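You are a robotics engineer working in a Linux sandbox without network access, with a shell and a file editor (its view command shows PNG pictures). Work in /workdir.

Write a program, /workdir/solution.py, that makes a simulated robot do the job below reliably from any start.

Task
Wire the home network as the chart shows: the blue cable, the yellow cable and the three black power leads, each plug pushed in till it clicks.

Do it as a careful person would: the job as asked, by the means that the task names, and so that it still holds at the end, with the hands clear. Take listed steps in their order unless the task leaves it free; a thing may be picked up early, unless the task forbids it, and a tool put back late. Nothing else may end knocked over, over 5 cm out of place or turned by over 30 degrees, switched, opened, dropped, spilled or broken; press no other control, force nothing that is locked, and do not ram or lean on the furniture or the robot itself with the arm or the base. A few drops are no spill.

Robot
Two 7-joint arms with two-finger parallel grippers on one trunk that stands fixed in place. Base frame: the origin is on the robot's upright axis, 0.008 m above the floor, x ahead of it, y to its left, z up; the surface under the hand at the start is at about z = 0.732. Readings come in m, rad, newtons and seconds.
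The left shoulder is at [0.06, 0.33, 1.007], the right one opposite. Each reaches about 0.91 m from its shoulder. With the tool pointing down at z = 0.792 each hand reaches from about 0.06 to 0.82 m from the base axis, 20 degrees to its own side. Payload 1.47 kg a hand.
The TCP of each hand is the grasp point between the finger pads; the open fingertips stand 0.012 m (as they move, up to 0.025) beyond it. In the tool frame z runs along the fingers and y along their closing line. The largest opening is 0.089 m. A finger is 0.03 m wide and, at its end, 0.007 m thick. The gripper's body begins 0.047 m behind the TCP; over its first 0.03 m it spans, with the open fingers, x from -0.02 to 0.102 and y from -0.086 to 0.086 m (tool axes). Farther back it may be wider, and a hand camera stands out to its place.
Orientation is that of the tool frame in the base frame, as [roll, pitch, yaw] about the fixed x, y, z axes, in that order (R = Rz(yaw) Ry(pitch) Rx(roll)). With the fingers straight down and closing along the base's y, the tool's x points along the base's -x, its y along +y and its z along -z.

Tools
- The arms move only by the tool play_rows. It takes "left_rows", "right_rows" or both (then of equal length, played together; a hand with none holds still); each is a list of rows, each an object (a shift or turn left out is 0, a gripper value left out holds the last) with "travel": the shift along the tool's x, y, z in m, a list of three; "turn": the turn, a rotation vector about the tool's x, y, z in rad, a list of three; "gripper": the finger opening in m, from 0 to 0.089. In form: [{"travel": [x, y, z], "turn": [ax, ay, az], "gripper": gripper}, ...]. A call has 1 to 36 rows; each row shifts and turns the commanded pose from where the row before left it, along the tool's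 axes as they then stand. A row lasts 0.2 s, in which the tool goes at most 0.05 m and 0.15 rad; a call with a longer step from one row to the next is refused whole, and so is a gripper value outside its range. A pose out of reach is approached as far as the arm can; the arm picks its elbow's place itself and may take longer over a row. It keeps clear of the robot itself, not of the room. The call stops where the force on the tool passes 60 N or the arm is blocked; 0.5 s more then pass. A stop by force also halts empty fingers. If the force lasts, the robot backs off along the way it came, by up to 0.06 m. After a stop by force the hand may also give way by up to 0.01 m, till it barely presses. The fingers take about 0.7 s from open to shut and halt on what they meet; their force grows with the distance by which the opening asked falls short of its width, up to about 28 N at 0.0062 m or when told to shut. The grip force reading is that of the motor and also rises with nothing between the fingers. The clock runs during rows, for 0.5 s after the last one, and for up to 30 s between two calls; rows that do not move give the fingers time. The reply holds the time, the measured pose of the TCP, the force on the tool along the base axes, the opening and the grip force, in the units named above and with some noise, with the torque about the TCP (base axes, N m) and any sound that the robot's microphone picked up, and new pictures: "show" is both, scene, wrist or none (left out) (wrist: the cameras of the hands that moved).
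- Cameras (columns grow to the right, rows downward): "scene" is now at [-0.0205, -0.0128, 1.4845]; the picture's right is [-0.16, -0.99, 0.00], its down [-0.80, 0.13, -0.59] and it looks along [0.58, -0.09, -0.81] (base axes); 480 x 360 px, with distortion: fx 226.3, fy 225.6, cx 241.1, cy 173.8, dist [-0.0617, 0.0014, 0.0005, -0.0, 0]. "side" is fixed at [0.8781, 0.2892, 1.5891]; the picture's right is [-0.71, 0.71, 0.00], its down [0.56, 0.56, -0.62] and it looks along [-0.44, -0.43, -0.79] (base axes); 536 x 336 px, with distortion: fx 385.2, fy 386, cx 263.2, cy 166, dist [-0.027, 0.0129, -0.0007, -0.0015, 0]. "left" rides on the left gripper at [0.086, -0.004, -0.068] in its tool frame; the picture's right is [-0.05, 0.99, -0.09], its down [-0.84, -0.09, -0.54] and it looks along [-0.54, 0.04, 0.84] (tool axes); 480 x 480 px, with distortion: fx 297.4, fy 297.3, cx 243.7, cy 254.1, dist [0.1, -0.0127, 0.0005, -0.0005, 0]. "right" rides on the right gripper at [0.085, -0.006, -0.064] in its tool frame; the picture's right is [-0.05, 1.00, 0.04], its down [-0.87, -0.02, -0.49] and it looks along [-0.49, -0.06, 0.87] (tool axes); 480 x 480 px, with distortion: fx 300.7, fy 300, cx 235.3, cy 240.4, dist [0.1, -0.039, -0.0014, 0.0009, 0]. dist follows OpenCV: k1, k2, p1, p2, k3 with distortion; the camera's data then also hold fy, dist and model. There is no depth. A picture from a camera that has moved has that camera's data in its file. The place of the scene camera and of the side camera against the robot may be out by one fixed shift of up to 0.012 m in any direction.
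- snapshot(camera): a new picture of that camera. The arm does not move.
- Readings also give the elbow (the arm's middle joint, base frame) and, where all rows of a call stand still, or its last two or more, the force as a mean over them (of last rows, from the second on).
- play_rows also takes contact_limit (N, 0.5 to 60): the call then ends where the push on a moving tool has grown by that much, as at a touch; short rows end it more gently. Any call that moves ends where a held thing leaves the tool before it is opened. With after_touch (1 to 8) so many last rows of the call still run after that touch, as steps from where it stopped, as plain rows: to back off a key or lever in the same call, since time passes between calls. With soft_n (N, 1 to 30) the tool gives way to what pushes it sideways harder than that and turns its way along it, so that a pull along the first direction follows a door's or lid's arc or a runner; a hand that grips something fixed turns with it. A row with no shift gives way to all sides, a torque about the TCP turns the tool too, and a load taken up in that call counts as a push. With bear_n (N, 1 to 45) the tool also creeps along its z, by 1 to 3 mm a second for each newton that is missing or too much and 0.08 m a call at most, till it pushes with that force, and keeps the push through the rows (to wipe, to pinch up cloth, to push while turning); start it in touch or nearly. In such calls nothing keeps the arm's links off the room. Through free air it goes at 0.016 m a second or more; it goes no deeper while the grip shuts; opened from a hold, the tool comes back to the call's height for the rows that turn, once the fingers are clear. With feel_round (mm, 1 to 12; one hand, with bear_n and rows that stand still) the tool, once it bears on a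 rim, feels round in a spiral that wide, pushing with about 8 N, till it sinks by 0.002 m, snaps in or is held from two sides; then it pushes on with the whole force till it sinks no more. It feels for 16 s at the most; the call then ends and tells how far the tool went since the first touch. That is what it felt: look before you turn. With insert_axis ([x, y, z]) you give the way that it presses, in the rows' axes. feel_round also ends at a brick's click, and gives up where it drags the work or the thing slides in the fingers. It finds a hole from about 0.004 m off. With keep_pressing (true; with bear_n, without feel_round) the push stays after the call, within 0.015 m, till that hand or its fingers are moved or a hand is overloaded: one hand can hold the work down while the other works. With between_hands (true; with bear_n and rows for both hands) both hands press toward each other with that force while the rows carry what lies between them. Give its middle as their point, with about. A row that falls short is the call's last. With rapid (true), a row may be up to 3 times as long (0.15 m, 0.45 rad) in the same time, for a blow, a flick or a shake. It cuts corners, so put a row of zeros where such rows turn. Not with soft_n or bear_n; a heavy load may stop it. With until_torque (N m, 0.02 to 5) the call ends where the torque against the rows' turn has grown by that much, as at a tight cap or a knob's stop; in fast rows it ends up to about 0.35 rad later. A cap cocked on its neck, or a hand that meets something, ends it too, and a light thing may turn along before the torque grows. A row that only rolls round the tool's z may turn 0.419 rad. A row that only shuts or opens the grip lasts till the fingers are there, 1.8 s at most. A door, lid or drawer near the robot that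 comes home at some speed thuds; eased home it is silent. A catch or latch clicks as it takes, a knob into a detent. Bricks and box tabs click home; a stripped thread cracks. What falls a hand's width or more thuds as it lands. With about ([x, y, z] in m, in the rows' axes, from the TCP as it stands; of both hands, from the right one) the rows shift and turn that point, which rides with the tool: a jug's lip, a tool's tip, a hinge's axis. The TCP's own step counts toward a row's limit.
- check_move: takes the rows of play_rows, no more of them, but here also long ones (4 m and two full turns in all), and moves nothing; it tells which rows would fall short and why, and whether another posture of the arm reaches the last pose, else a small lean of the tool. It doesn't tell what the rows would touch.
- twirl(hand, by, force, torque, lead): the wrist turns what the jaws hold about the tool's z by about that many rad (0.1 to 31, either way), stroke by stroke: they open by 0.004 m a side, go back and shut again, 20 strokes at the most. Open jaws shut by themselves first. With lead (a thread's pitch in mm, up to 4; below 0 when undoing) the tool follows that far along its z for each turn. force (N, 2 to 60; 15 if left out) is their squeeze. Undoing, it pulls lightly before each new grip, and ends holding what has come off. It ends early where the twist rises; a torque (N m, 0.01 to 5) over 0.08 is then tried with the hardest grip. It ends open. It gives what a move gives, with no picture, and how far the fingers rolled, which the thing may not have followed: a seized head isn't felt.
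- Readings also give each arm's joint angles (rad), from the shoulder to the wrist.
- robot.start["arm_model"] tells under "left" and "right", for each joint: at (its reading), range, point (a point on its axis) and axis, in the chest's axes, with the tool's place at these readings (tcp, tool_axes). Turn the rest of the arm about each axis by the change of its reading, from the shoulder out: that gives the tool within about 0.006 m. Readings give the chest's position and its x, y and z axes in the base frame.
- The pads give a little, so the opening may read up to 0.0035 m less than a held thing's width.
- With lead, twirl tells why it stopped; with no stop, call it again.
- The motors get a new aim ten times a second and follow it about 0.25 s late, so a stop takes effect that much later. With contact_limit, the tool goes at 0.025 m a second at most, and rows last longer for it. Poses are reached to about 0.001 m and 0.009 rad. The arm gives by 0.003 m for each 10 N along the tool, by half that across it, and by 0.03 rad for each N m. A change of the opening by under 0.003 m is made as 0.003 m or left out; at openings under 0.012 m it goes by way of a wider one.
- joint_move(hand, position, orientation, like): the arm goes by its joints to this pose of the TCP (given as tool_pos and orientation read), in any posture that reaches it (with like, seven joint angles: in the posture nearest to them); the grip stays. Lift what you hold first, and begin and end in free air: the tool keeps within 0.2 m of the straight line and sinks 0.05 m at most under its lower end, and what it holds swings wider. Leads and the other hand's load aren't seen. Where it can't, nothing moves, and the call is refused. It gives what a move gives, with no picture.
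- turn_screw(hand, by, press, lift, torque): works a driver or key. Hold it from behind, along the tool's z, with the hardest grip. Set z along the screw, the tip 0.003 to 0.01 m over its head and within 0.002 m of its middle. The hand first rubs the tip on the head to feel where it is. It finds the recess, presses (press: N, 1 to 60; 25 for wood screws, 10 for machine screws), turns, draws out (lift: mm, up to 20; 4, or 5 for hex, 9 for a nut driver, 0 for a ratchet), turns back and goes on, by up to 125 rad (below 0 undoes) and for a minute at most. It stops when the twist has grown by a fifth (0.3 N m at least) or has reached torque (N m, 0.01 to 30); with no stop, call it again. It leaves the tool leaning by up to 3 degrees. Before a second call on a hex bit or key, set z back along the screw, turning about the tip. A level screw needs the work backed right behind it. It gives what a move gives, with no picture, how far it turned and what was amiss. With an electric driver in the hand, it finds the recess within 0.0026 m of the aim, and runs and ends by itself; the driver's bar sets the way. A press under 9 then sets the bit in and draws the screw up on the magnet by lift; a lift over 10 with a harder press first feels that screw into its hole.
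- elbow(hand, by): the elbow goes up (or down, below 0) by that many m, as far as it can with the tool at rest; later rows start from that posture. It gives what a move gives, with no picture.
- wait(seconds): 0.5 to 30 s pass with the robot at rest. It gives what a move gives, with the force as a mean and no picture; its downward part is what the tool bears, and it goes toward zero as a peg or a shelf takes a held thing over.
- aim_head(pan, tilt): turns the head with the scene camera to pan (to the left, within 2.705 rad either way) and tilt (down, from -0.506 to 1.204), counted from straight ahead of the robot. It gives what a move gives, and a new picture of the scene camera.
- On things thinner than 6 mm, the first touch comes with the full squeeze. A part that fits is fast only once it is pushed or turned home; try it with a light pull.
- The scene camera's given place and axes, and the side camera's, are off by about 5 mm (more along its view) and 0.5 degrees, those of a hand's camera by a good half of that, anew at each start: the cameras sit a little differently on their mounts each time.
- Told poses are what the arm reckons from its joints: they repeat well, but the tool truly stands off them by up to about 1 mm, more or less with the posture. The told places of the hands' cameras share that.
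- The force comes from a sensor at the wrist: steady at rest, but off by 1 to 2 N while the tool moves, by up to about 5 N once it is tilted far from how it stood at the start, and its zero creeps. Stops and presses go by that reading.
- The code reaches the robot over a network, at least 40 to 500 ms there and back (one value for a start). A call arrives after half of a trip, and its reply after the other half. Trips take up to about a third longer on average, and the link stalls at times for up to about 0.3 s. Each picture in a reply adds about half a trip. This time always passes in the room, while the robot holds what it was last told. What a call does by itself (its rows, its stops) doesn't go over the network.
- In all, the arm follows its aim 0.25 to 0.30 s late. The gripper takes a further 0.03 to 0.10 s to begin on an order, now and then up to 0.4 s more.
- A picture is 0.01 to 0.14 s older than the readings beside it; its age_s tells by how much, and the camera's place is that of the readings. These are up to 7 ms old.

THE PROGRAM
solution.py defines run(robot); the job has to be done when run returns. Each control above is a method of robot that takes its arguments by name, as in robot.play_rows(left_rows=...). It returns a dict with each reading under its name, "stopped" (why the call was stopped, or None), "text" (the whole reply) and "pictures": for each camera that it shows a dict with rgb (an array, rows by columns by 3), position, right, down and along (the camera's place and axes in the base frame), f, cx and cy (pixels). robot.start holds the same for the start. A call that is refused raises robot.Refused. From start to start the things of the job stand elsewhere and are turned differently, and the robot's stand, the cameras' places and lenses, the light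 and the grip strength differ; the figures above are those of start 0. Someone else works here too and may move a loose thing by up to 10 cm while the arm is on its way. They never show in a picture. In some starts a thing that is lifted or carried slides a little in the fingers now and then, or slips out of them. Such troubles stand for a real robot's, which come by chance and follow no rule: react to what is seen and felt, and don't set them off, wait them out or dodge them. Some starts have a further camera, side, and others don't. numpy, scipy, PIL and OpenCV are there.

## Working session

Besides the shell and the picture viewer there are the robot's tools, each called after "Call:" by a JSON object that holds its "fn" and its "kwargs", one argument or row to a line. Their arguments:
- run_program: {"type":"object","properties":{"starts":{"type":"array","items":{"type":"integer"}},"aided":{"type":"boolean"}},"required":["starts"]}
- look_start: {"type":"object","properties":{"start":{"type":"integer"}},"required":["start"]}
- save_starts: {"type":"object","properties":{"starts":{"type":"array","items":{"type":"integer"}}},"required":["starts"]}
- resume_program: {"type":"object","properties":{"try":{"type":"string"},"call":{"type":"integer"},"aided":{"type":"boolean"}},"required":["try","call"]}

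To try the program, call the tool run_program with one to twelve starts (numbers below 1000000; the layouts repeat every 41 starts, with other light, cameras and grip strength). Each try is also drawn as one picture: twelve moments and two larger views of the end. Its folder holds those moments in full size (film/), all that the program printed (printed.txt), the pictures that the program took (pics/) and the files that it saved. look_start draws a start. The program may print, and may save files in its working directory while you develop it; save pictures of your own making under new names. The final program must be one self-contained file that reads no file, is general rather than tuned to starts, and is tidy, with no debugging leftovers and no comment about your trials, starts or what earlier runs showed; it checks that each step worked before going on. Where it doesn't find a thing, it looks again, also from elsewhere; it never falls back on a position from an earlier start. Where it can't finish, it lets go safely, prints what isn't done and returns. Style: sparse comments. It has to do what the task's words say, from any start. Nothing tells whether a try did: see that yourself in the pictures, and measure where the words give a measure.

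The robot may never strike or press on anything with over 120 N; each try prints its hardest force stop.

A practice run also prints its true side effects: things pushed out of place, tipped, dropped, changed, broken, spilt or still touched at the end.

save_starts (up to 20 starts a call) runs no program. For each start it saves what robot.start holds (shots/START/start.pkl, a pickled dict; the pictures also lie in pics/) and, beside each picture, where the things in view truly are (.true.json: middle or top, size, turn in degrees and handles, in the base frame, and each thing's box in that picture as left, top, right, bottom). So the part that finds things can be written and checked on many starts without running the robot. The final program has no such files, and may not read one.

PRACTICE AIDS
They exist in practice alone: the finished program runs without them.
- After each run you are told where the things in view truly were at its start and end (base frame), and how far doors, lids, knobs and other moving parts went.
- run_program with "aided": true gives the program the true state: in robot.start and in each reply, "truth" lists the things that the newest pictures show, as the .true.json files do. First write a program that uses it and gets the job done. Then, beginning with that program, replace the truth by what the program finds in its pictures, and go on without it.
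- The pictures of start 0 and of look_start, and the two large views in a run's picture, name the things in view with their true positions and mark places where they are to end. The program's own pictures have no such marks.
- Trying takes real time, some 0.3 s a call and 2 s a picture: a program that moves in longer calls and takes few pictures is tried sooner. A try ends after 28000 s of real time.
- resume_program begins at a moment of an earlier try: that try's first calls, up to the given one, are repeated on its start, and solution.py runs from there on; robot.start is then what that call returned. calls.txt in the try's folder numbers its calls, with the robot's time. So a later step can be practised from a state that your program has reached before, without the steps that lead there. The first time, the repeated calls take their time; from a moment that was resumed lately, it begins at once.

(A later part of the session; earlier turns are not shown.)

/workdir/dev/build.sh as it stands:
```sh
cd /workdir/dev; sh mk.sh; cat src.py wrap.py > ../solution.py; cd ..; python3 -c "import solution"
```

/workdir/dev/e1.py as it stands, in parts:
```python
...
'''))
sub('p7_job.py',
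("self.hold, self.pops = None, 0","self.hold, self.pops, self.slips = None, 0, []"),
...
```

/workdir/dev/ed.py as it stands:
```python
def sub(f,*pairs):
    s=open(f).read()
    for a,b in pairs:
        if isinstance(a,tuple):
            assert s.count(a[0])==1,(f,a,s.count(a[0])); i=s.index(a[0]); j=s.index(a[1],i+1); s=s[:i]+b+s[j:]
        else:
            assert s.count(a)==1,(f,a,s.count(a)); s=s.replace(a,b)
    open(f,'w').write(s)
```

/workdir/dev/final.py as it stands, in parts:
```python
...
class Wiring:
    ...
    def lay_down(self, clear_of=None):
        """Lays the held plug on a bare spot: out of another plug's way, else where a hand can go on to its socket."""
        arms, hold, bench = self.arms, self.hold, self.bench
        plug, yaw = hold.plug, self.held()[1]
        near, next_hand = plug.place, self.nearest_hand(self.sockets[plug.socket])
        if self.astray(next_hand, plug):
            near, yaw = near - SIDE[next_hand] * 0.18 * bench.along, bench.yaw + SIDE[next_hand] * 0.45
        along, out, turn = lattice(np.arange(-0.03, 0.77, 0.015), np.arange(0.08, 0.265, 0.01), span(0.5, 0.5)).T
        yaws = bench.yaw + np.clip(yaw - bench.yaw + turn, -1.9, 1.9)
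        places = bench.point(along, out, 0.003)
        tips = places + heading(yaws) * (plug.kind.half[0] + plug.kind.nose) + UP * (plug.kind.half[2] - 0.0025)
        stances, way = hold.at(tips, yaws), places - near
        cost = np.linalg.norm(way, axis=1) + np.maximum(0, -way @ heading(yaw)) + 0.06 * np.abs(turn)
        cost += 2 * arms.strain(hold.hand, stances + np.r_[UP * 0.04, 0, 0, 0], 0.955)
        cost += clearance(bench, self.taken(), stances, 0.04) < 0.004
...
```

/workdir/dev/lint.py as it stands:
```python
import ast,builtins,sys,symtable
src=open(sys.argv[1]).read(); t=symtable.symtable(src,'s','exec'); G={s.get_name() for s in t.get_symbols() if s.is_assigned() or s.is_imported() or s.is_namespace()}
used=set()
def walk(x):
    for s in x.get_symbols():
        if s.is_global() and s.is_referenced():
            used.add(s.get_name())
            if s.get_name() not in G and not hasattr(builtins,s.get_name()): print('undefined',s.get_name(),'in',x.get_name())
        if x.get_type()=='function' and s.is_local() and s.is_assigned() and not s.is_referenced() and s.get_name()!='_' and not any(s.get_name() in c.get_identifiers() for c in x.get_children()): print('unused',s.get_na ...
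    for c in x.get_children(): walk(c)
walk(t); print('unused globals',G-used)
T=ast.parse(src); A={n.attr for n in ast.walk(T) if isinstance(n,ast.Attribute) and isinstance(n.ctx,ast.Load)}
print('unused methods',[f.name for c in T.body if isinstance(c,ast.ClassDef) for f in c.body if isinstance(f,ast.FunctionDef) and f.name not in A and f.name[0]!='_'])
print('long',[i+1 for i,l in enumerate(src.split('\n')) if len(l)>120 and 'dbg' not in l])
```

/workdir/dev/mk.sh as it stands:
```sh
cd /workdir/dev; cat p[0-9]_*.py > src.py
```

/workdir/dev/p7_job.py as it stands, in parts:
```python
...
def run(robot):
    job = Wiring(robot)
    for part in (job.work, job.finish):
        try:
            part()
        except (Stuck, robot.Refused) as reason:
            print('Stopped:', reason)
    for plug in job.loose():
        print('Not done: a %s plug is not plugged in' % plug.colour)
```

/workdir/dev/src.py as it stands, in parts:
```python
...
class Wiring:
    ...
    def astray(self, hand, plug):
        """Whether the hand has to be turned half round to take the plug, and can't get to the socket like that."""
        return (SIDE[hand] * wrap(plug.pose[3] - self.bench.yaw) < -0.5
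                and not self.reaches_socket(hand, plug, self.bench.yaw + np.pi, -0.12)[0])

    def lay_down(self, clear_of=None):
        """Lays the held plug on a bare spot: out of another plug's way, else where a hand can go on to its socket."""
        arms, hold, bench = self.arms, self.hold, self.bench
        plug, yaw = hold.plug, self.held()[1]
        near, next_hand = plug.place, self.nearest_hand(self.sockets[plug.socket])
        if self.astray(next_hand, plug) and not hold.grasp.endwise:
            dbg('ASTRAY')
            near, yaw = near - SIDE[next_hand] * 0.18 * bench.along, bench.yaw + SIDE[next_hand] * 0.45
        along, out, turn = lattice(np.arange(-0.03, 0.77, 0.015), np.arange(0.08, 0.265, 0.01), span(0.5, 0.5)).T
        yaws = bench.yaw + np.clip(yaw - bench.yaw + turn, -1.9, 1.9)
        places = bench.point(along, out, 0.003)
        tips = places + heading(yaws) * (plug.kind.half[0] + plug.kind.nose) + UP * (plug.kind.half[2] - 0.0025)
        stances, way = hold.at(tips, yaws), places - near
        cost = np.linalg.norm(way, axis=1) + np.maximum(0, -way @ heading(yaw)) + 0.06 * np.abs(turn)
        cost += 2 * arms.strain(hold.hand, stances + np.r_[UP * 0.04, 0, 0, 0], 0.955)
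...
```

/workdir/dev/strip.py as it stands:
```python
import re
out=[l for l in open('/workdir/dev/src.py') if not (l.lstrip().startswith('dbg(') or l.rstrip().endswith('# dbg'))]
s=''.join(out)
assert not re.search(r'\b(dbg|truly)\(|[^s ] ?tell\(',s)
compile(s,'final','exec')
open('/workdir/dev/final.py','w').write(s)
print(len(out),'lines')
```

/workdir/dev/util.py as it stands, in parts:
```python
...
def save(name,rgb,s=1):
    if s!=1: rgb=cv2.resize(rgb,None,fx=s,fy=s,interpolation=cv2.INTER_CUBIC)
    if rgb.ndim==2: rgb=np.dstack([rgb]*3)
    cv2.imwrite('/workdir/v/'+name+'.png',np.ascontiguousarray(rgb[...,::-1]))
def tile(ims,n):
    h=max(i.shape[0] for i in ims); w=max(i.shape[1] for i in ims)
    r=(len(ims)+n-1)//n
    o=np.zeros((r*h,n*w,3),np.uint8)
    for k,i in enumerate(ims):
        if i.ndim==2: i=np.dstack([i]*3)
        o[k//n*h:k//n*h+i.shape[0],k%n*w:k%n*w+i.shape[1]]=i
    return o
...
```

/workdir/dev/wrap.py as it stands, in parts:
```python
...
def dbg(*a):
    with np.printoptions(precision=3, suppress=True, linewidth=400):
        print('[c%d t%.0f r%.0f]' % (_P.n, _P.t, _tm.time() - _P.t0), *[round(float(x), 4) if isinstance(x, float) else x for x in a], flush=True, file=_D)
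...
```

View /workdir/v/a.png

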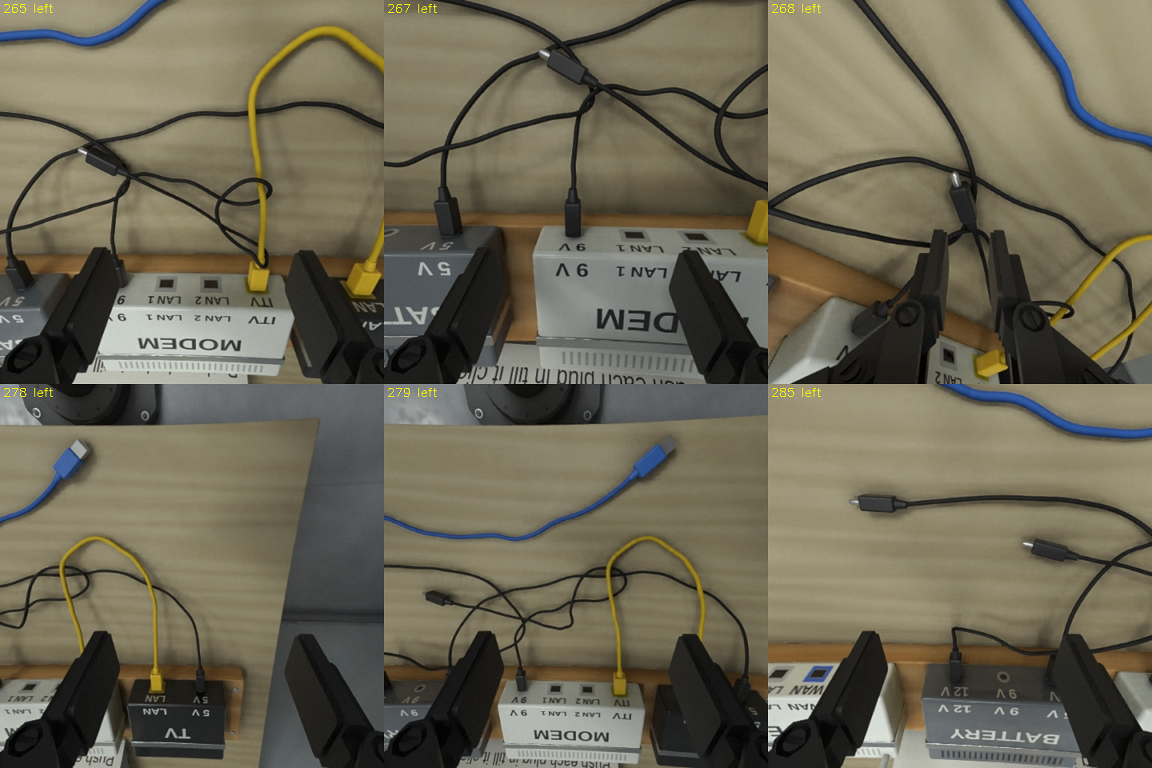

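```bash
cd /workdir/dev; cat > /tmp/e.py <<'EOF'
from ed import sub
sub('p7_job.py',("        if self.astray(next_hand, plug):\n","        if self.astray(next_hand, plug) and not hold.grasp.endwise:\n"))
EOF
grep -c "and not hold.grasp.endwise" p7_job.py || PYTHONPATH=. python3 /tmp/e.py; sh build.sh; grep -c "and not hold.grasp.endwise" src.py
python3 - <<'EOF'
import glob,re
n=0
for f in sorted(glob.glob('/workdir/runs/02[1-6]_*/dbg.txt')):
    for l in open(f):
        m=re.search(r'\[c(\d+).*inspect (\w)(\d)\((\S+) m(\S+) (e|ERR) (\S+) (\S+) (\S+) (\S+) t(\d+)',l)
        if m:
            n+=1; e=[float(m[i]) for i in (7,8,9,10)]
            if max(abs(e[0]),abs(e[1]))>5: print(f[14:-8],m[1],m[2],m[4],m[5],e,m[11])
print(n)
EOF
cat x31.py | cut -c1-200
```

```text
0
1
024_start61 274 l 396,185,6,-113 0.73 [5.3, -1.3, 0.8, -179.0] 88
026_start72 267 a 277,108,6,46 0.49 [14.5, 6.8, -3.8, 19.0] 83
1077
# detection regression: weakest true / strongest false per survey
import sys,importlib; from x27 import *
import src
from multiprocessing import Pool
CASES=[('022_start121',74),('022_start121',148),('022_start121',126),('022_start121',450),('021_start121',92),('021_start120',218),('021_start120',28),('021_start112',28),('022_start129',28),('022_sta
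def one(a):
    run,c=a; d='/workdir/runs/'+run; L=log2(d); b,V=survey_views(d,L,c); o=''
    last=max(i for i in range(c+1) if 'survey' in L[i][0] and L[i][2]['pictures'])
    T=[t for i in range(last-5,last+1) for t in L[i][2].get('truth') or [] if 'plug' in t['name']]
    for col in KINDS:
        P=[np.array(t['centre']) for t in T if col in t['name']]
        F=find_plugs(V,col,b.grid(*SEARCHES[0][1:]))
        ok=[any(np.linalg.norm(p-f.place)<0.009 for p in P) for f in F]
        tr=[f.match for f,k in zip(F,ok) if k]; fa=[f.match for f,k in zip(F,ok) if not k and b.margin(f.place)>0]
        o+=' | %d %2d/%2d'%(len(tr),100*min(tr+[.99]),100*max(fa+[0]))
    return run[-8:]+':%3d'%c+o
if __name__=='__main__':
    print('\n'.join(Pool(2).map(one,CASES)))
```

```bash
cd /workdir/dev; grep -l CRASH ../runs/02*/dbg.txt; cat > /tmp/e.py <<'EOF'
from ed import sub
sub('p7_job.py',("""        except (Stuck, robot.Refused) as reason:
            print('Stopped:', reason)
""","""        except Exception as reason:
            print('Stopped:', repr(reason))
"""))
EOF
PYTHONPATH=. python3 /tmp/e.py; sh mk.sh; python3 strip.py; python3 lint.py final.py | grep -v "^unused [a-z_]* in"; cp final.py ../solution.py; cd ..; python3 -c "import solution"; grep -n -i -E "truth|open\(|pickle|dbg|start [0-9]|trial" solution.py; grep -n "#" solution.py | grep -v -- "----" | cut -c1-150; tail -14 solution.py; md5sum solution.py
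```

```text
1691 lines
unused globals {'run'}
unused methods []
long []
213:# Row frame: origin at the first socket, x into the devices, y to the left, z up.
369:MIDDLE, LEFT_EDGE, FRONT_EDGE = 0.32, -0.11, 0.313      # in table coordinates
370:# Where plugs are sought, each with its least match: the table, on cords, in the air, on the devices, the next table.
378:    half: tuple     # half the length, width and height of a plug's body
379:    nose: float     # length of its metal end
380:    relief: float   # radius of its strain relief
381:    cord: float     # radius of the cord
382:    length: float   # from plug to plug when taut
393:    pose: np.ndarray = None     # middle of the body, then yaw, pitch and roll
394:    match: float = 0.0          # 0 while it isn't seen
395:    trusted: np.ndarray = None  # its pose when it was last held or seen well
396:    end: str = None             # which end of its cable it was at first
397:    home: float = None          # where along the row it was first seen
400:    tries: int = 0              # to plug it in
401:    shifts: int = 0             # tries to get it out of the way
402:    rolls: int = 0              # quarter turns about its axis that it needs, either way
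403:    caught: bool = False        # its cord hooks another on the way to the socket
471:    for colour, other in itertools.permutations(('yellow', 'blue')):    # a cord lying on a plug doesn't cut it in two
672:REACH = 0.628                           # from the shoulder to the wrist
673:ELBOW_OUT, ELBOW_UP = 0.68, 0.35        # outward from its highest place
839:TAIL = 0.08         # how far a cord runs on straight behind its plug
840:PINCH = 0.018       # the opening for taking a cord
841:PLAY = 0.011        # how much wider than a plug the fingers open
842:# Ever harder ways to press a plug home: the force, and the pitches that it is rocked through.
851:    width: float            # of the plug between the pads
853:    ready: bool             # the plug can go into its socket like this
930:# Each way of taking a plug gives the width held, the stances, which of them leave the plug's end free, and costs.
1638:        if stranded and stranded == self.loose('yellow'):     # laid down again, it would spring back
        self.set_down()
        if self.bench:
            self.park(*HANDS)


def run(robot):
    job = Wiring(robot)
    for part in (job.work, job.finish):
        try:
            part()
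        except Exception as reason:
            print('Stopped:', repr(reason))
    for plug in job.loose():
        print('Not done: a %s plug is not plugged in' % plug.colour)
600928fea023af7b3289e128ebd1c1aa  solution.py
```

Call:
{"fn": "run_program", "kwargs": {
  "starts": [205,248,291,334,378,421,464,507,550,593,636,679]
}}

```text
start 205: the program ran to its end; ended at 943 s after 344 calls; force stops 0; side effects: none; picture: runs/027_start205/film.png
truly, at the start (base frame, m): blue network cable middle [0.398, -0.167, 0.735]; blue network plug middle [0.347, 0.119, 0.739], turned 26.0 degrees; blue network plug middle [0.326, -0.45, 0.739], turned 154.0 degrees; yellow network cable middle [0.45, -0.023, 0.736]; yellow network plug middle [0.408, 0.19, 0.739], turned 35.0 degrees; yellow network plug middle [0.439, -0.244, 0.741], turned 171.0 degrees; black power lead middle [0.469, -0.226, 0.735]; black power plug middle [0.507, 0.051, 0.738], turned -11.0 degrees; black power plug middle [0.449, -0.504, 0.738], turned 158.0 degrees; black power lead middle [0.479, -0.004, 0.734]; black power plug middle [0.444, 0.267, 0.738], turned 11.0 degrees; black power plug middle [0.487, -0.283, 0.738], turned -178.0 degrees; black power lead middle [0.51, -0.091, 0.734]; black power plug middle [0.562, 0.158, 0.738], turned -39.0 degrees; black power plug middle [0.503, -0.363, 0.738], turned 173.0 degrees
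truly, at the end (base frame, m): blue network cable middle [0.462, -0.209, 0.75]; blue network plug middle [0.607, -0.033, 0.776], turned -95.0 degrees; blue network plug middle [0.568, -0.408, 0.776], turned -96.0 degrees; yellow network cable middle [0.505, 0.11, 0.755]; yellow network plug middle [0.625, 0.145, 0.776], turned -96.0 degrees; yellow network plug middle [0.616, 0.055, 0.776], turned -96.0 degrees; black power lead middle [0.452, -0.267, 0.752]; black power plug middle [0.581, -0.267, 0.776], turned -97.0 degrees; black power plug middle [0.571, -0.362, 0.776], turned -96.0 degrees; black power lead middle [0.501, 0.021, 0.751]; black power plug middle [0.629, 0.205, 0.776], turned -96.0 degrees; black power plug middle [0.591, -0.172, 0.776], turned -96.0 degrees; black power lead middle [0.489, -0.081, 0.75]; black power plug middle [0.6, -0.079, 0.776], turned -96.0 degrees; black power plug middle [0.586, -0.22, 0.776], turned -96.0 degrees

start 248: the program ran to its end; ended at 802 s after 261 calls; force stops 0; side effects: none; picture: runs/027_start248/film.png
truly, at the start (base frame, m): blue network cable middle [0.347, -0.026, 0.751]; blue network plug middle [0.339, 0.274, 0.754], turned -4.0 degrees; blue network plug middle [0.434, -0.312, 0.754], turned -154.0 degrees; yellow network cable middle [0.33, 0.06, 0.753]; yellow network plug middle [0.301, 0.278, 0.754], turned 0.0 degrees; yellow network plug middle [0.42, -0.139, 0.754], turned -146.0 degrees; black power lead middle [0.488, -0.139, 0.751]; black power plug middle [0.468, 0.137, 0.754], turned -5.0 degrees; black power plug middle [0.553, -0.411, 0.754], turned -173.0 degrees; black power lead middle [0.449, 0.066, 0.751]; black power plug middle [0.403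, 0.343, 0.754], turned 10.0 degrees; black power plug middle [0.466, -0.213, 0.754], turned 175.0 degrees; black power lead middle [0.496, 0.006, 0.751]; black power plug middle [0.467, 0.258, 0.754], turned -23.0 degrees; black power plug middle [0.543, -0.251, 0.754], turned 170.0 degrees
truly, at the end (base frame, m): blue network cable middle [0.473, -0.122, 0.767]; blue network plug middle [0.588, 0.072, 0.792], turned -87.0 degrees; blue network plug middle [0.61, -0.304, 0.792], turned -87.0 degrees; yellow network cable middle [0.465, 0.193, 0.771]; yellow network plug middle [0.578, 0.251, 0.792], turned -87.0 degrees; yellow network plug middle [0.583, 0.16, 0.792], turned -87.0 degrees; black power lead middle [0.47, -0.194, 0.764]; black power plug middle [0.6, -0.163, 0.792], turned -87.0 degrees; black power plug middle [0.606, -0.258, 0.792], turned -15.0 degrees; black power lead middle [0.475, 0.117, 0.764]; black power plug middle [0.573, 0.311, 0.792], turned -86.0 degrees; black power plug middle [0.595, -0.067, 0.792], turned -86.0 degrees; black power lead middle [0.503, -0.02, 0.765]; black power plug middle [0.589, 0.027, 0.791], turned -88.0 degrees; black power plug middle [0.598, -0.115, 0.792], turned -86.0 degrees

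start 291: the program ran to its end; ended at 1146 s after 454 calls; force stops 0; side effects: none; picture: runs/027_start291/film.png
truly, at the start (base frame, m): blue network cable middle [0.296, -0.176, 0.752]; blue network plug middle [0.279, 0.126, 0.754], turned 4.0 degrees; blue network plug middle [0.294, -0.479, 0.754], turned 174.0 degrees; yellow network cable middle [0.269, -0.041, 0.752]; yellow network plug middle [0.342, 0.162, 0.754], turned -35.0 degrees; yellow network plug middle [0.288, -0.254, 0.754], turned -162.0 degrees; black power lead middle [0.272, -0.072, 0.749]; black power plug middle [0.248, 0.185, 0.753], turned -20.0 degrees; black power plug middle [0.314, -0.343, 0.753], turned -176.0 degrees; black power lead middle [0.35, -0.096, 0.749]; black power plug middle [0.408, 0.151, 0.753], turned -41.0 degrees; black power plug middle [0.336, -0.351, 0.753], turned 147.0 degrees; black power lead middle [0.398, -0.189, 0.749]; black power plug middle [0.479, 0.039, 0.753], turned -74.0 degrees; black power plug middle [0.405, -0.458, 0.753], turned -153.0 degrees
truly, at the end (base frame, m): blue network cable middle [0.399, -0.24, 0.766]; blue network plug middle [0.516, -0.052, 0.791], turned -92.0 degrees; blue network plug middle [0.501, -0.429, 0.791], turned -92.0 degrees; yellow network cable middle [0.405, 0.076, 0.769]; yellow network plug middle [0.523, 0.128, 0.791], turned -94.0 degrees; yellow network plug middle [0.519, 0.036, 0.791], turned -91.0 degrees; black power lead middle [0.42, -0.022, 0.77]; black power plug middle [0.523, 0.187, 0.791], turned -91.0 degrees; black power plug middle [0.509, -0.192, 0.791], turned -92.0 degrees; black power lead middle [0.376, -0.152, 0.781]; black power plug middle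 [0.512, -0.098, 0.791], turned -92.0 degrees; black power plug middle [0.507, -0.24, 0.792], turned 88.0 degrees; black power lead middle [0.398, -0.269, 0.765]; black power plug middle [0.505, -0.287, 0.791], turned -93.0 degrees; black power plug middle [0.501, -0.383, 0.791], turned -92.0 degrees

start 334: the program ran to its end; ended at 1393 s after 597 calls; force stops 0; side effects: none; picture: runs/027_start334/film.png
truly, at the start (base frame, m): blue network cable middle [0.319, 0.081, 0.751]; blue network plug middle [0.297, 0.384, 0.755], turned 4.0 degrees; blue network plug middle [0.341, -0.221, 0.755], turned -176.0 degrees; yellow network cable middle [0.252, 0.095, 0.751]; yellow network plug middle [0.347, 0.278, 0.756], turned -42.0 degrees; yellow network plug middle [0.3, -0.092, 0.755], turned -139.0 degrees; black power lead middle [0.497, 0.084, 0.751]; black power plug middle [0.492, 0.366, 0.754], turned 1.0 degrees; black power plug middle [0.503, -0.197, 0.754], turned -179.0 degrees; black power lead middle [0.49, 0.029, 0.752]; black power plug middle [0.534, 0.305, 0.754], turned -10.0 degrees; black power plug middle [0.4, -0.226, 0.754], turned 140.0 degrees; black power lead middle [0.456, 0.022, 0.752]; black power plug middle [0.377, 0.286, 0.754], turned 25.0 degrees; black power plug middle [0.543, -0.236, 0.755], turned -158.0 degrees; wiring chart middle [0.807, 0.091, 0.883], turned -88.0 degrees
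truly, at the end (base frame, m): blue network cable middle [0.427, -0.066, 0.768]; blue network plug middle [0.549, 0.126, 0.792], turned -87.0 degrees; blue network plug middle [0.564, -0.25, 0.792], turned -88.0 degrees; yellow network cable middle [0.428, 0.249, 0.772]; yellow network plug middle [0.542, 0.306, 0.792], turned -89.0 degrees; yellow network plug middle [0.546, 0.214, 0.793], turned -87.0 degrees; black power lead middle [0.442, 0.167, 0.765]; black power plug middle [0.538, 0.366, 0.792], turned -88.0 degrees; black power plug middle [0.553, -0.013, 0.792], turned -88.0 degrees; black power lead middle [0.431, -0.026, 0.766]; black power plug middle [0.549, 0.081, 0.792], turned -88.0 degrees; black power plug middle [0.555, -0.061, 0.792], turned -87.0 degrees; black power lead middle [0.467, -0.056, 0.772]; black power plug middle [0.557, -0.109, 0.792], turned -88.0 degrees; black power plug middle [0.532, 0.041, 0.765], turned 81.0 degrees
Not done: a black plug is not plugged in

start 378: the program ran to its end; ended at 1187 s after 504 calls; force stops 0; side effects: none; picture: runs/027_start378/film.png
truly, at the start (base frame, m): blue network cable middle [0.373, 0.093, 0.752]; blue network plug middle [0.383, 0.395, 0.754], turned 0.0 degrees; blue network plug middle [0.345, -0.207, 0.754], turned 174.0 degrees; yellow network cable middle [0.383, 0.057, 0.754]; yellow network plug middle [0.352, 0.277, 0.755], turned 11.0 degrees; yellow network plug middle [0.401, -0.165, 0.754], turned -178.0 degrees; black power lead middle [0.499, 0.021, 0.752]; black power plug middle [0.412, 0.245, 0.754], turned -15.0 degrees; black power plug middle [0.546, -0.214, 0.754], turned 162.0 degrees; black power lead middle [0.508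, 0.206, 0.752]; black power plug middle [0.523, 0.464, 0.754], turned 13.0 degrees; black power plug middle [0.532, -0.06, 0.754], turned 176.0 degrees; black power lead middle [0.538, 0.09, 0.75]; black power plug middle [0.47, 0.351, 0.754], turned 51.0 degrees; black power plug middle [0.593, -0.183, 0.754], turned -173.0 degrees
truly, at the end (base frame, m): blue network cable middle [0.447, -0.015, 0.766]; blue network plug middle [0.559, 0.181, 0.792], turned -86.0 degrees; blue network plug middle [0.586, -0.194, 0.792], turned -86.0 degrees; yellow network cable middle [0.438, 0.289, 0.771]; yellow network plug middle [0.546, 0.36, 0.792], turned -86.0 degrees; yellow network plug middle [0.552, 0.269, 0.792], turned -85.0 degrees; black power lead middle [0.484, -0.041, 0.77]; black power plug middle [0.574, -0.054, 0.792], turned -86.0 degrees; black power plug middle [0.581, -0.149, 0.792], turned -32.0 degrees; black power lead middle [0.461, 0.206, 0.761]; black power plug middle [0.54, 0.419, 0.792], turned -86.0 degrees; black power plug middle [0.567, 0.041, 0.792], turned -86.0 degrees; black power lead middle [0.472, 0.041, 0.766]; black power plug middle [0.56, 0.136, 0.792], turned -87.0 degrees; black power plug middle [0.571, -0.006, 0.792], turned -86.0 degrees

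start 421: the program ran to its end; ended at 828 s after 309 calls; force stops 0; side effects: none; picture: runs/027_start421/film.png
truly, at the start (base frame, m): blue network cable middle [0.422, 0.079, 0.747]; blue network plug middle [0.45, 0.375, 0.751], turned 10.0 degrees; blue network plug middle [0.358, -0.211, 0.751], turned -169.0 degrees; yellow network cable middle [0.449, -0.063, 0.747]; yellow network plug middle [0.492, 0.154, 0.751], turned -16.0 degrees; yellow network plug middle [0.458, -0.282, 0.751], turned -170.0 degrees; black power lead middle [0.504, -0.076, 0.746]; black power plug middle [0.535, 0.203, 0.75], turned -6.0 degrees; black power plug middle [0.474, -0.356, 0.75], turned 174.0 degrees; black power lead middle [0.599, 0.073, 0.747]; black power plug middle [0.683, 0.316, 0.75], turned -1.0 degrees; black power plug middle [0.509, -0.177, 0.75], turned 176.0 degrees; black power lead middle [0.619, -0.051, 0.747]; black power plug middle [0.614, 0.205, 0.75], turned -40.0 degrees; black power plug middle [0.528, -0.274, 0.75], turned 110.0 degrees
truly, at the end (base frame, m): blue network cable middle [0.535, -0.101, 0.764]; blue network plug middle [0.679, 0.066, 0.788], turned -96.0 degrees; blue network plug middle [0.642, -0.309, 0.788], turned -96.0 degrees; yellow network cable middle [0.575, 0.204, 0.768]; yellow network plug middle [0.696, 0.244, 0.788], turned -96.0 degrees; yellow network plug middle [0.687, 0.154, 0.788], turned -96.0 degrees; black power lead middle [0.524, -0.167, 0.761]; black power plug middle [0.654, -0.168, 0.788], turned -96.0 degrees; black power plug middle [0.645, -0.263, 0.788], turned -45.0 degrees; black power lead middle [0.623, 0.127, 0.757]; black power plug middle [0.7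, 0.304, 0.787], turned -96.0 degrees; black power plug middle [0.663, -0.073, 0.788], turned -95.0 degrees; black power lead middle [0.615, -0.052, 0.765]; black power plug middle [0.672, 0.021, 0.788], turned -96.0 degrees; black power plug middle [0.659, -0.121, 0.788], turned -96.0 degrees

start 464: the program ran to its end; ended at 729 s after 325 calls; force stops 0; side effects: none; picture: runs/027_start464/film.png
truly, at the start (base frame, m): blue network cable middle [0.307, -0.018, 0.743]; blue network plug middle [0.356, 0.28, 0.747], turned -8.0 degrees; blue network plug middle [0.253, -0.316, 0.747], turned 164.0 degrees; yellow network cable middle [0.333, -0.123, 0.744]; yellow network plug middle [0.34, 0.1, 0.747], turned -4.0 degrees; yellow network plug middle [0.336, -0.346, 0.747], turned -178.0 degrees; black power lead middle [0.362, -0.204, 0.743]; black power plug middle [0.368, 0.062, 0.746], turned 4.0 degrees; black power plug middle [0.346, -0.471, 0.746], turned -169.0 degrees; black power lead middle [0.455, -0.044, 0.744]; black power plug middle [0.559, 0.199, 0.746], turned -28.0 degrees; black power plug middle [0.496, -0.3, 0.746], turned -145.0 degrees; black power lead middle [0.45, -0.094, 0.743]; black power plug middle [0.445, 0.17, 0.746], turned -26.0 degrees; black power plug middle [0.425, -0.355, 0.746], turned -158.0 degrees
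truly, at the end (base frame, m): blue network cable middle [0.391, -0.204, 0.759]; blue network plug middle [0.536, -0.027, 0.784], turned -96.0 degrees; blue network plug middle [0.498, -0.402, 0.784], turned -96.0 degrees; yellow network cable middle [0.434, 0.113, 0.764]; yellow network plug middle [0.554, 0.151, 0.784], turned -96.0 degrees; yellow network plug middle [0.545, 0.061, 0.784], turned -96.0 degrees; black power lead middle [0.404, -0.243, 0.758]; black power plug middle [0.51, -0.261, 0.784], turned -96.0 degrees; black power plug middle [0.501, -0.356, 0.784], turned -96.0 degrees; black power lead middle [0.43, 0.031, 0.757]; black power plug middle [0.559, 0.211, 0.784], turned -96.0 degrees; black power plug middle [0.52, -0.166, 0.784], turned -96.0 degrees; black power lead middle [0.464, -0.148, 0.757]; black power plug middle [0.53, -0.072, 0.784], turned -96.0 degrees; black power plug middle [0.515, -0.214, 0.784], turned -96.0 degrees

start 507: the program ran to its end; ended at 1224 s after 444 calls; force stops 0; side effects: none; picture: runs/027_start507/film.png
truly, at the start (base frame, m): blue network cable middle [0.419, 0.08, 0.749]; blue network plug middle [0.497, 0.344, 0.751], turned -48.0 degrees; blue network plug middle [0.439, -0.217, 0.75], turned 180.0 degrees; yellow network cable middle [0.418, 0.148, 0.747]; yellow network plug middle [0.32, 0.321, 0.75], turned 58.0 degrees; yellow network plug middle [0.389, -0.06, 0.75], turned 151.0 degrees; black power lead middle [0.563, -0.137, 0.746]; black power plug middle [0.54, 0.137, 0.75], turned -2.0 degrees; black power plug middle [0.541, -0.401, 0.75], turned 147.0 degrees; black power lead middle [0.534, 0.103, 0.746]; black power plug middle [0.564,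 0.383, 0.75], turned -6.0 degrees; black power plug middle [0.502, -0.176, 0.75], turned 174.0 degrees; black power lead middle [0.49, -0.021, 0.746]; black power plug middle [0.469, 0.25, 0.75], turned -16.0 degrees; black power plug middle [0.512, -0.291, 0.75], turned -159.0 degrees
truly, at the end (base frame, m): blue network cable middle [0.517, -0.077, 0.76]; blue network plug middle [0.595, 0.094, 0.788], turned -86.0 degrees; blue network plug middle [0.629, -0.282, 0.788], turned -84.0 degrees; yellow network cable middle [0.492, 0.168, 0.77]; yellow network plug middle [0.579, 0.272, 0.788], turned -84.0 degrees; yellow network plug middle [0.587, 0.181, 0.788], turned -82.0 degrees; black power lead middle [0.561, -0.137, 0.764]; black power plug middle [0.614, -0.141, 0.788], turned -85.0 degrees; black power plug middle [0.623, -0.236, 0.788], turned 95.0 degrees; black power lead middle [0.483, 0.123, 0.76]; black power plug middle [0.572, 0.332, 0.788], turned -107.0 degrees; black power plug middle [0.606, -0.046, 0.787], turned -84.0 degrees; black power lead middle [0.53, -0.038, 0.765]; black power plug middle [0.597, 0.048, 0.788], turned -86.0 degrees; black power plug middle [0.61, -0.093, 0.788], turned -85.0 degrees

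start 550: the program ran to its end; ended at 644 s after 265 calls; force stops 0; side effects: none; picture: runs/027_start550/film.png
truly, at the start (base frame, m): blue network cable middle [0.465, 0.021, 0.737]; blue network plug middle [0.492, 0.323, 0.74], turned -5.0 degrees; blue network plug middle [0.438, -0.281, 0.74], turned 175.0 degrees; yellow network cable middle [0.399, 0.133, 0.737]; yellow network plug middle [0.449, 0.346, 0.74], turned -16.0 degrees; yellow network plug middle [0.393, -0.084, 0.74], turned -170.0 degrees; black power lead middle [0.5, -0.083, 0.736]; black power plug middle [0.493, 0.189, 0.74], turned -6.0 degrees; black power plug middle [0.424, -0.33, 0.74], turned 131.0 degrees; black power lead middle [0.546, 0.009, 0.736]; black power plug middle [0.582, 0.272, 0.74], turned -35.0 degrees; black power plug middle [0.539, -0.262, 0.74], turned 171.0 degrees; black power lead middle [0.573, 0.023, 0.736]; black power plug middle [0.618, 0.256, 0.74], turned -28.0 degrees; black power plug middle [0.56, -0.236, 0.74], turned 163.0 degrees
truly, at the end (base frame, m): blue network cable middle [0.524, -0.128, 0.753]; blue network plug middle [0.67, 0.044, 0.777], turned -95.0 degrees; blue network plug middle [0.63, -0.33, 0.778], turned -97.0 degrees; yellow network cable middle [0.568, 0.181, 0.757]; yellow network plug middle [0.689, 0.223, 0.778], turned -96.0 degrees; yellow network plug middle [0.68, 0.132, 0.778], turned -96.0 degrees; black power lead middle [0.533, -0.17, 0.752]; black power plug middle [0.643, -0.189, 0.778], turned -97.0 degrees; black power plug middle [0.632, -0.284, 0.777], turned 3.0 degrees; black power lead middle [0.539, -0.01, 0.751]; black power plug middle [0.663, 0.0, 0.777],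 turned -97.0 degrees; black power plug middle [0.648, -0.142, 0.777], turned -96.0 degrees; black power lead middle [0.571, 0.107, 0.749]; black power plug middle [0.694, 0.283, 0.778], turned -96.0 degrees; black power plug middle [0.653, -0.094, 0.778], turned -96.0 degrees

start 593: the program ran to its end; ended at 1153 s after 397 calls; force stops 0; side effects: none; picture: runs/027_start593/film.png
truly, at the start (base frame, m): blue network cable middle [0.232, -0.2, 0.735]; blue network plug middle [0.262, 0.101, 0.739], turned -1.0 degrees; blue network plug middle [0.243, -0.493, 0.739], turned -151.0 degrees; yellow network cable middle [0.386, 0.049, 0.736]; yellow network plug middle [0.37, 0.267, 0.739], turned -6.0 degrees; yellow network plug middle [0.357, -0.169, 0.739], turned 163.0 degrees; black power lead middle [0.406, -0.201, 0.736]; black power plug middle [0.474, 0.051, 0.739], turned -26.0 degrees; black power plug middle [0.369, -0.457, 0.738], turned -165.0 degrees; black power lead middle [0.452, 0.003, 0.734]; black power plug middle [0.432, 0.284, 0.738], turned 4.0 degrees; black power plug middle [0.47, -0.278, 0.738], turned -176.0 degrees; black power lead middle [0.378, -0.135, 0.735]; black power plug middle [0.314, 0.123, 0.738], turned 41.0 degrees; black power plug middle [0.44, -0.387, 0.738], turned -135.0 degrees; wiring chart middle [0.763, -0.127, 0.857], turned -87.0 degrees
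truly, at the end (base frame, m): blue network cable middle [0.382, -0.194, 0.751]; blue network plug middle [0.512, -0.009, 0.776], turned -91.0 degrees; blue network plug middle [0.507, -0.386, 0.776], turned -91.0 degrees; yellow network cable middle [0.424, 0.088, 0.751]; yellow network plug middle [0.514, 0.171, 0.776], turned -92.0 degrees; yellow network plug middle [0.513, 0.079, 0.776], turned -90.0 degrees; black power lead middle [0.394, -0.227, 0.75]; black power plug middle [0.506, -0.244, 0.776], turned -92.0 degrees; black power plug middle [0.506, -0.34, 0.776], turned -80.0 degrees; black power lead middle [0.4, 0.045, 0.749]; black power plug middle [0.513, 0.23, 0.776], turned -91.0 degrees; black power plug middle [0.508, -0.148, 0.776], turned -91.0 degrees; black power lead middle [0.426, -0.075, 0.754]; black power plug middle [0.51, -0.054, 0.776], turned -91.0 degrees; black power plug middle [0.508, -0.197, 0.776], turned 164.0 degrees

start 636: the program ran to its end; ended at 875 s after 366 calls; force stops 0; side effects: none; picture: runs/027_start636/film.png
truly, at the start (base frame, m): blue network cable middle [0.365, -0.19, 0.743]; blue network plug middle [0.307, 0.106, 0.747], turned 11.0 degrees; blue network plug middle [0.381, -0.488, 0.747], turned 176.0 degrees; yellow network cable middle [0.413, 0.082, 0.743]; yellow network plug middle [0.407, 0.305, 0.747], turned -1.0 degrees; yellow network plug middle [0.434, -0.14, 0.747], turned -173.0 degrees; black power lead middle [0.485, -0.185, 0.743]; black power plug middle [0.444, 0.09, 0.746], turned -1.0 degrees; black power plug middle [0.521, -0.461, 0.746], turned -172.0 degrees; black power lead middle [0.492, -0.069, 0.743]; black power plug middle [0.421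, 0.2, 0.746], turned 22.0 degrees; black power plug middle [0.508, -0.343, 0.746], turned -178.0 degrees; black power lead middle [0.454, -0.075, 0.743]; black power plug middle [0.506, 0.201, 0.746], turned -11.0 degrees; black power plug middle [0.4, -0.351, 0.746], turned 169.0 degrees
truly, at the end (base frame, m): blue network cable middle [0.431, -0.171, 0.758]; blue network plug middle [0.573, 0.005, 0.784], turned -95.0 degrees; blue network plug middle [0.54, -0.37, 0.784], turned -95.0 degrees; yellow network cable middle [0.469, 0.142, 0.764]; yellow network plug middle [0.589, 0.183, 0.784], turned -95.0 degrees; yellow network plug middle [0.581, 0.093, 0.784], turned -95.0 degrees; black power lead middle [0.486, -0.213, 0.758]; black power plug middle [0.551, -0.23, 0.784], turned -95.0 degrees; black power plug middle [0.542, -0.325, 0.784], turned -64.0 degrees; black power lead middle [0.47, 0.055, 0.759]; black power plug middle [0.591, 0.243, 0.784], turned -95.0 degrees; black power plug middle [0.559, -0.134, 0.784], turned -95.0 degrees; black power lead middle [0.471, -0.115, 0.761]; black power plug middle [0.568, -0.041, 0.784], turned -95.0 degrees; black power plug middle [0.555, -0.182, 0.784], turned -95.0 degrees

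start 679: the program ran to its end; ended at 939 s after 371 calls; force stops 0; side effects: none; picture: runs/027_start679/film.png
truly, at the start (base frame, m): blue network cable middle [0.344, -0.181, 0.752]; blue network plug middle [0.28, 0.104, 0.755], turned 30.0 degrees; blue network plug middle [0.327, -0.48, 0.755], turned 175.0 degrees; yellow network cable middle [0.363, 0.073, 0.752]; yellow network plug middle [0.344, 0.293, 0.755], turned 5.0 degrees; yellow network plug middle [0.433, -0.133, 0.755], turned -149.0 degrees; black power lead middle [0.461, -0.17, 0.75]; black power plug middle [0.446, 0.068, 0.754], turned -49.0 degrees; black power plug middle [0.47, -0.429, 0.754], turned -174.0 degrees; black power lead middle [0.389, 0.006, 0.75]; black power plug middle [0.405, 0.278, 0.754], turned 12.0 degrees; black power plug middle [0.447, -0.251, 0.754], turned -140.0 degrees; black power lead middle [0.539, -0.022, 0.75]; black power plug middle [0.454, 0.225, 0.754], turned 2.0 degrees; black power plug middle [0.567, -0.281, 0.754], turned 151.0 degrees
truly, at the end (base frame, m): blue network cable middle [0.456, -0.13, 0.766]; blue network plug middle [0.562, 0.071, 0.792], turned -84.0 degrees; blue network plug middle [0.602, -0.303, 0.792], turned -86.0 degrees; yellow network cable middle [0.432, 0.188, 0.771]; yellow network plug middle [0.542, 0.249, 0.792], turned -84.0 degrees; yellow network plug middle [0.552, 0.159, 0.792], turned -84.0 degrees; black power lead middle [0.477, -0.161, 0.771]; black power plug middle [0.586, -0.164, 0.792], turned -84.0 degrees; black power plug middle [0.596, -0.258, 0.792], turned -17.0 degrees; black power lead middle [0.453, 0.095, 0.763]; black power plug middle [0.533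, 0.308, 0.791], turned -83.0 degrees; black power plug middle [0.575, -0.069, 0.792], turned -83.0 degrees; black power lead middle [0.509, -0.047, 0.765]; black power plug middle [0.581, -0.116, 0.792], turned -84.0 degrees
```

```bash
cd /workdir/dev; cp final.py final_027.py; ls ../runs/027_start334/pics | grep png | wc -l; ls ../runs/027_start334/pics | grep png | tail -32 | tr '\n' ' '; ls ../runs/027_start679/pics | grep png | tail -10 | tr '\n' ' '
cat > pp.py <<'EOF'
# pp.py RUN name...
import sys; from util import *
from PIL import Image
ims=[lab(np.array(Image.open('/workdir/runs/%s/pics/%s.png'%(sys.argv[1],a)).convert('RGB')),a) for a in sys.argv[2:]]
save('a',tile(ims,min(3,len(ims))),0.85)
EOF
```

```text
407
629_right.png 630_left.png 630_right.png 631_left.png 631_right.png 632_left.png 632_right.png 633_right.png 637_right.png 638_right.png 639_right.png 640_left.png 640_right.png 641_left.png 641_right.png 642_left.png 642_right.png 643_left.png 643_right.png 644_right.png 648_right.png 649_right.png 650_right.png 651_left.png 651_right.png 653_left.png 653_right.png 654_left.png 654_right.png 655_left.png 655_right.png 656_right.png 401_left.png 405_left.png 418_left.png 418_right.png 419_left.png 419_right.png 420_left.png 420_right.png 421_left.png 421_right.png 
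```

View /workdir/runs/027_start334/film.png

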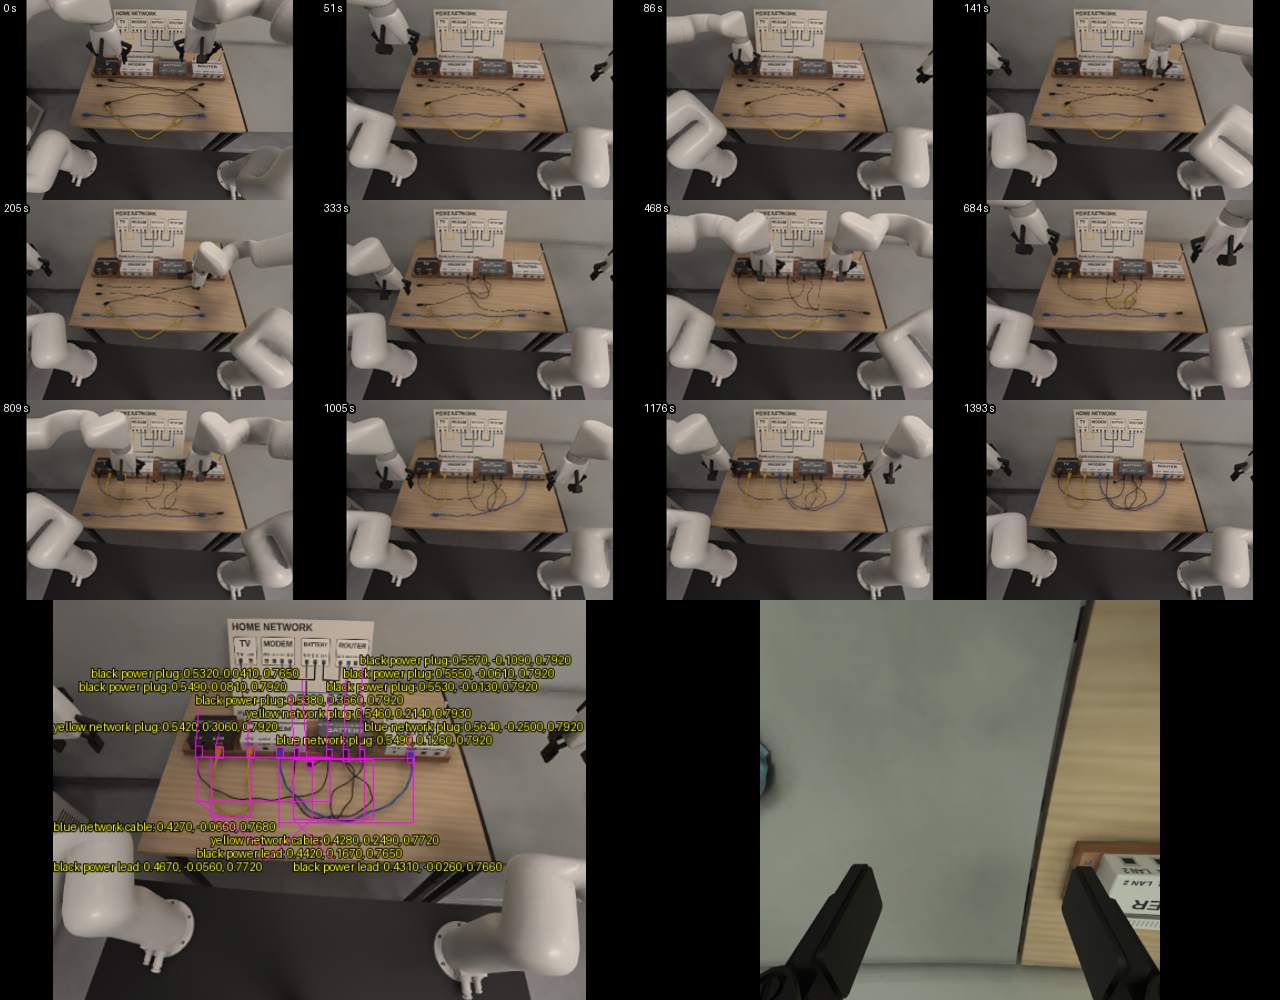

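```bash
cd /workdir/dev; python3 pp.py 027_start334 653_left 654_left 654_right 653_right 650_right 639_right
```

```text
(no output)
```

View /workdir/v/a.png

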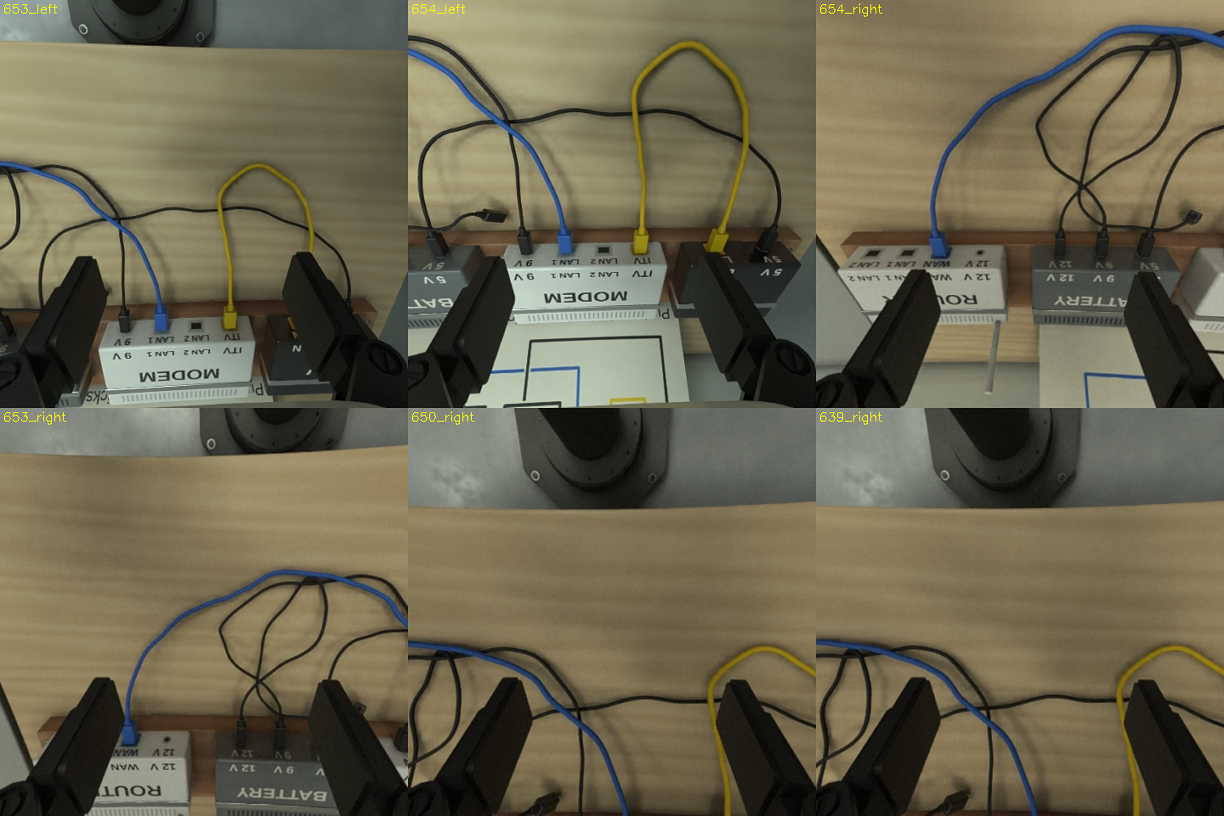

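```bash
cd /workdir/dev; python3 pp.py 027_start679 419_right 420_right 420_left; cat x27.py | cut -c1-220; grep -h -o -E "^\[c[0-9]+.*inspect.* t([0-6][0-9]|7[0-4]|1[1-9][0-9])\)" ../runs/02[1-6]*/dbg.txt -H | cut -c8-140
```

```text
import sys; from util import *; from src import *
import src
def state(d,c):
    f=open(d+'/state.pks','rb'); S=None
    while 1:
        try: s=pickle.load(f)
        except Exception: break
        if s[0]<=c or S is None: S=s
    return S
def survey_views(d,L,c):
    S=state(d,c); b=Bench(S[1],S[2])
    idx=[i for i in range(c+1) if 'survey' in L[i][0] and L[i][2]['pictures']]
    k=len(idx)-1
    while k and idx[k]-idx[k-1]<4 and idx[-1]-idx[k-1]<8: k-=1
    return b,[paint(View(L[i][2],h,S[5][h],S[6][h]),b) for i in idx[k:] for h in L[i][2]['pictures']]
if __name__=='__main__':
    d='/workdir/runs/021_start121'; L=log2(d); b,V=survey_views(d,L,92)
    for p in find_plugs(V,'yellow',b.grid(*SEARCHES[0][1:])): print(b.coordinates(p.place),p.pose[3]-b.yaw,p.match)
    g=b.point(np.arange(0.08,0.2,0.0004)[None],np.arange(0.195,0.255,0.0004)[:,None],0.007)
    save('a',tile([np.nan_to_num(v.at(v.rgb.astype(np.float32),g)).clip(0,255).astype(np.uint8) for v in V[1::2]]+[(np.nan_to_num(v.at(v.maps['yellow'],g))*255).astype(np.uint8) for v in V[1::2]],4))
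/022_start120/dbg.txt:[c503 t1345 r1872] inspect a1(87,83,9,36 m0.87 ERR -0.2 -0.3 -0.5 90 t72)
/024_start50/dbg.txt:[c330 t836 r1377] inspect l6(-94,341,6,127 m0.81 ERR -2.2 -1.4 20.5 0 t67)
/024_start57/dbg.txt:[c90 t203 r341] inspect a3(428,35,11,-161 m0.70 ERR 0.8 -1.6 -1.9 173 t59)
/025_start81/dbg.txt:[c134 t356 r563] inspect l6(30,271,11,136 m0.92 e -1.1 0.3 0.1 0 t71)
/025_start88/dbg.txt:[c87 t206 r431] inspect a5(408,29,13,-66 m0.77 ERR 0.3 -1.3 0.6 -179 t61)
/026_start47/dbg.txt:[c92 t255 r425] inspect a5(344,13,7,63 m0.39 ERR -4.1 -0.2 -7.2 -61 t53)
/026_start72/dbg.txt:[c286 t782 r1397] inspect a5(393,122,9,-101 m0.79 e -2.0 2.2 0.2 0 t74)
/026_start88/dbg.txt:[c293 t722 r1099] inspect a5(341,66,11,55 m0.86 ERR 0.3 -0.9 -1.3 -22 t69)
```

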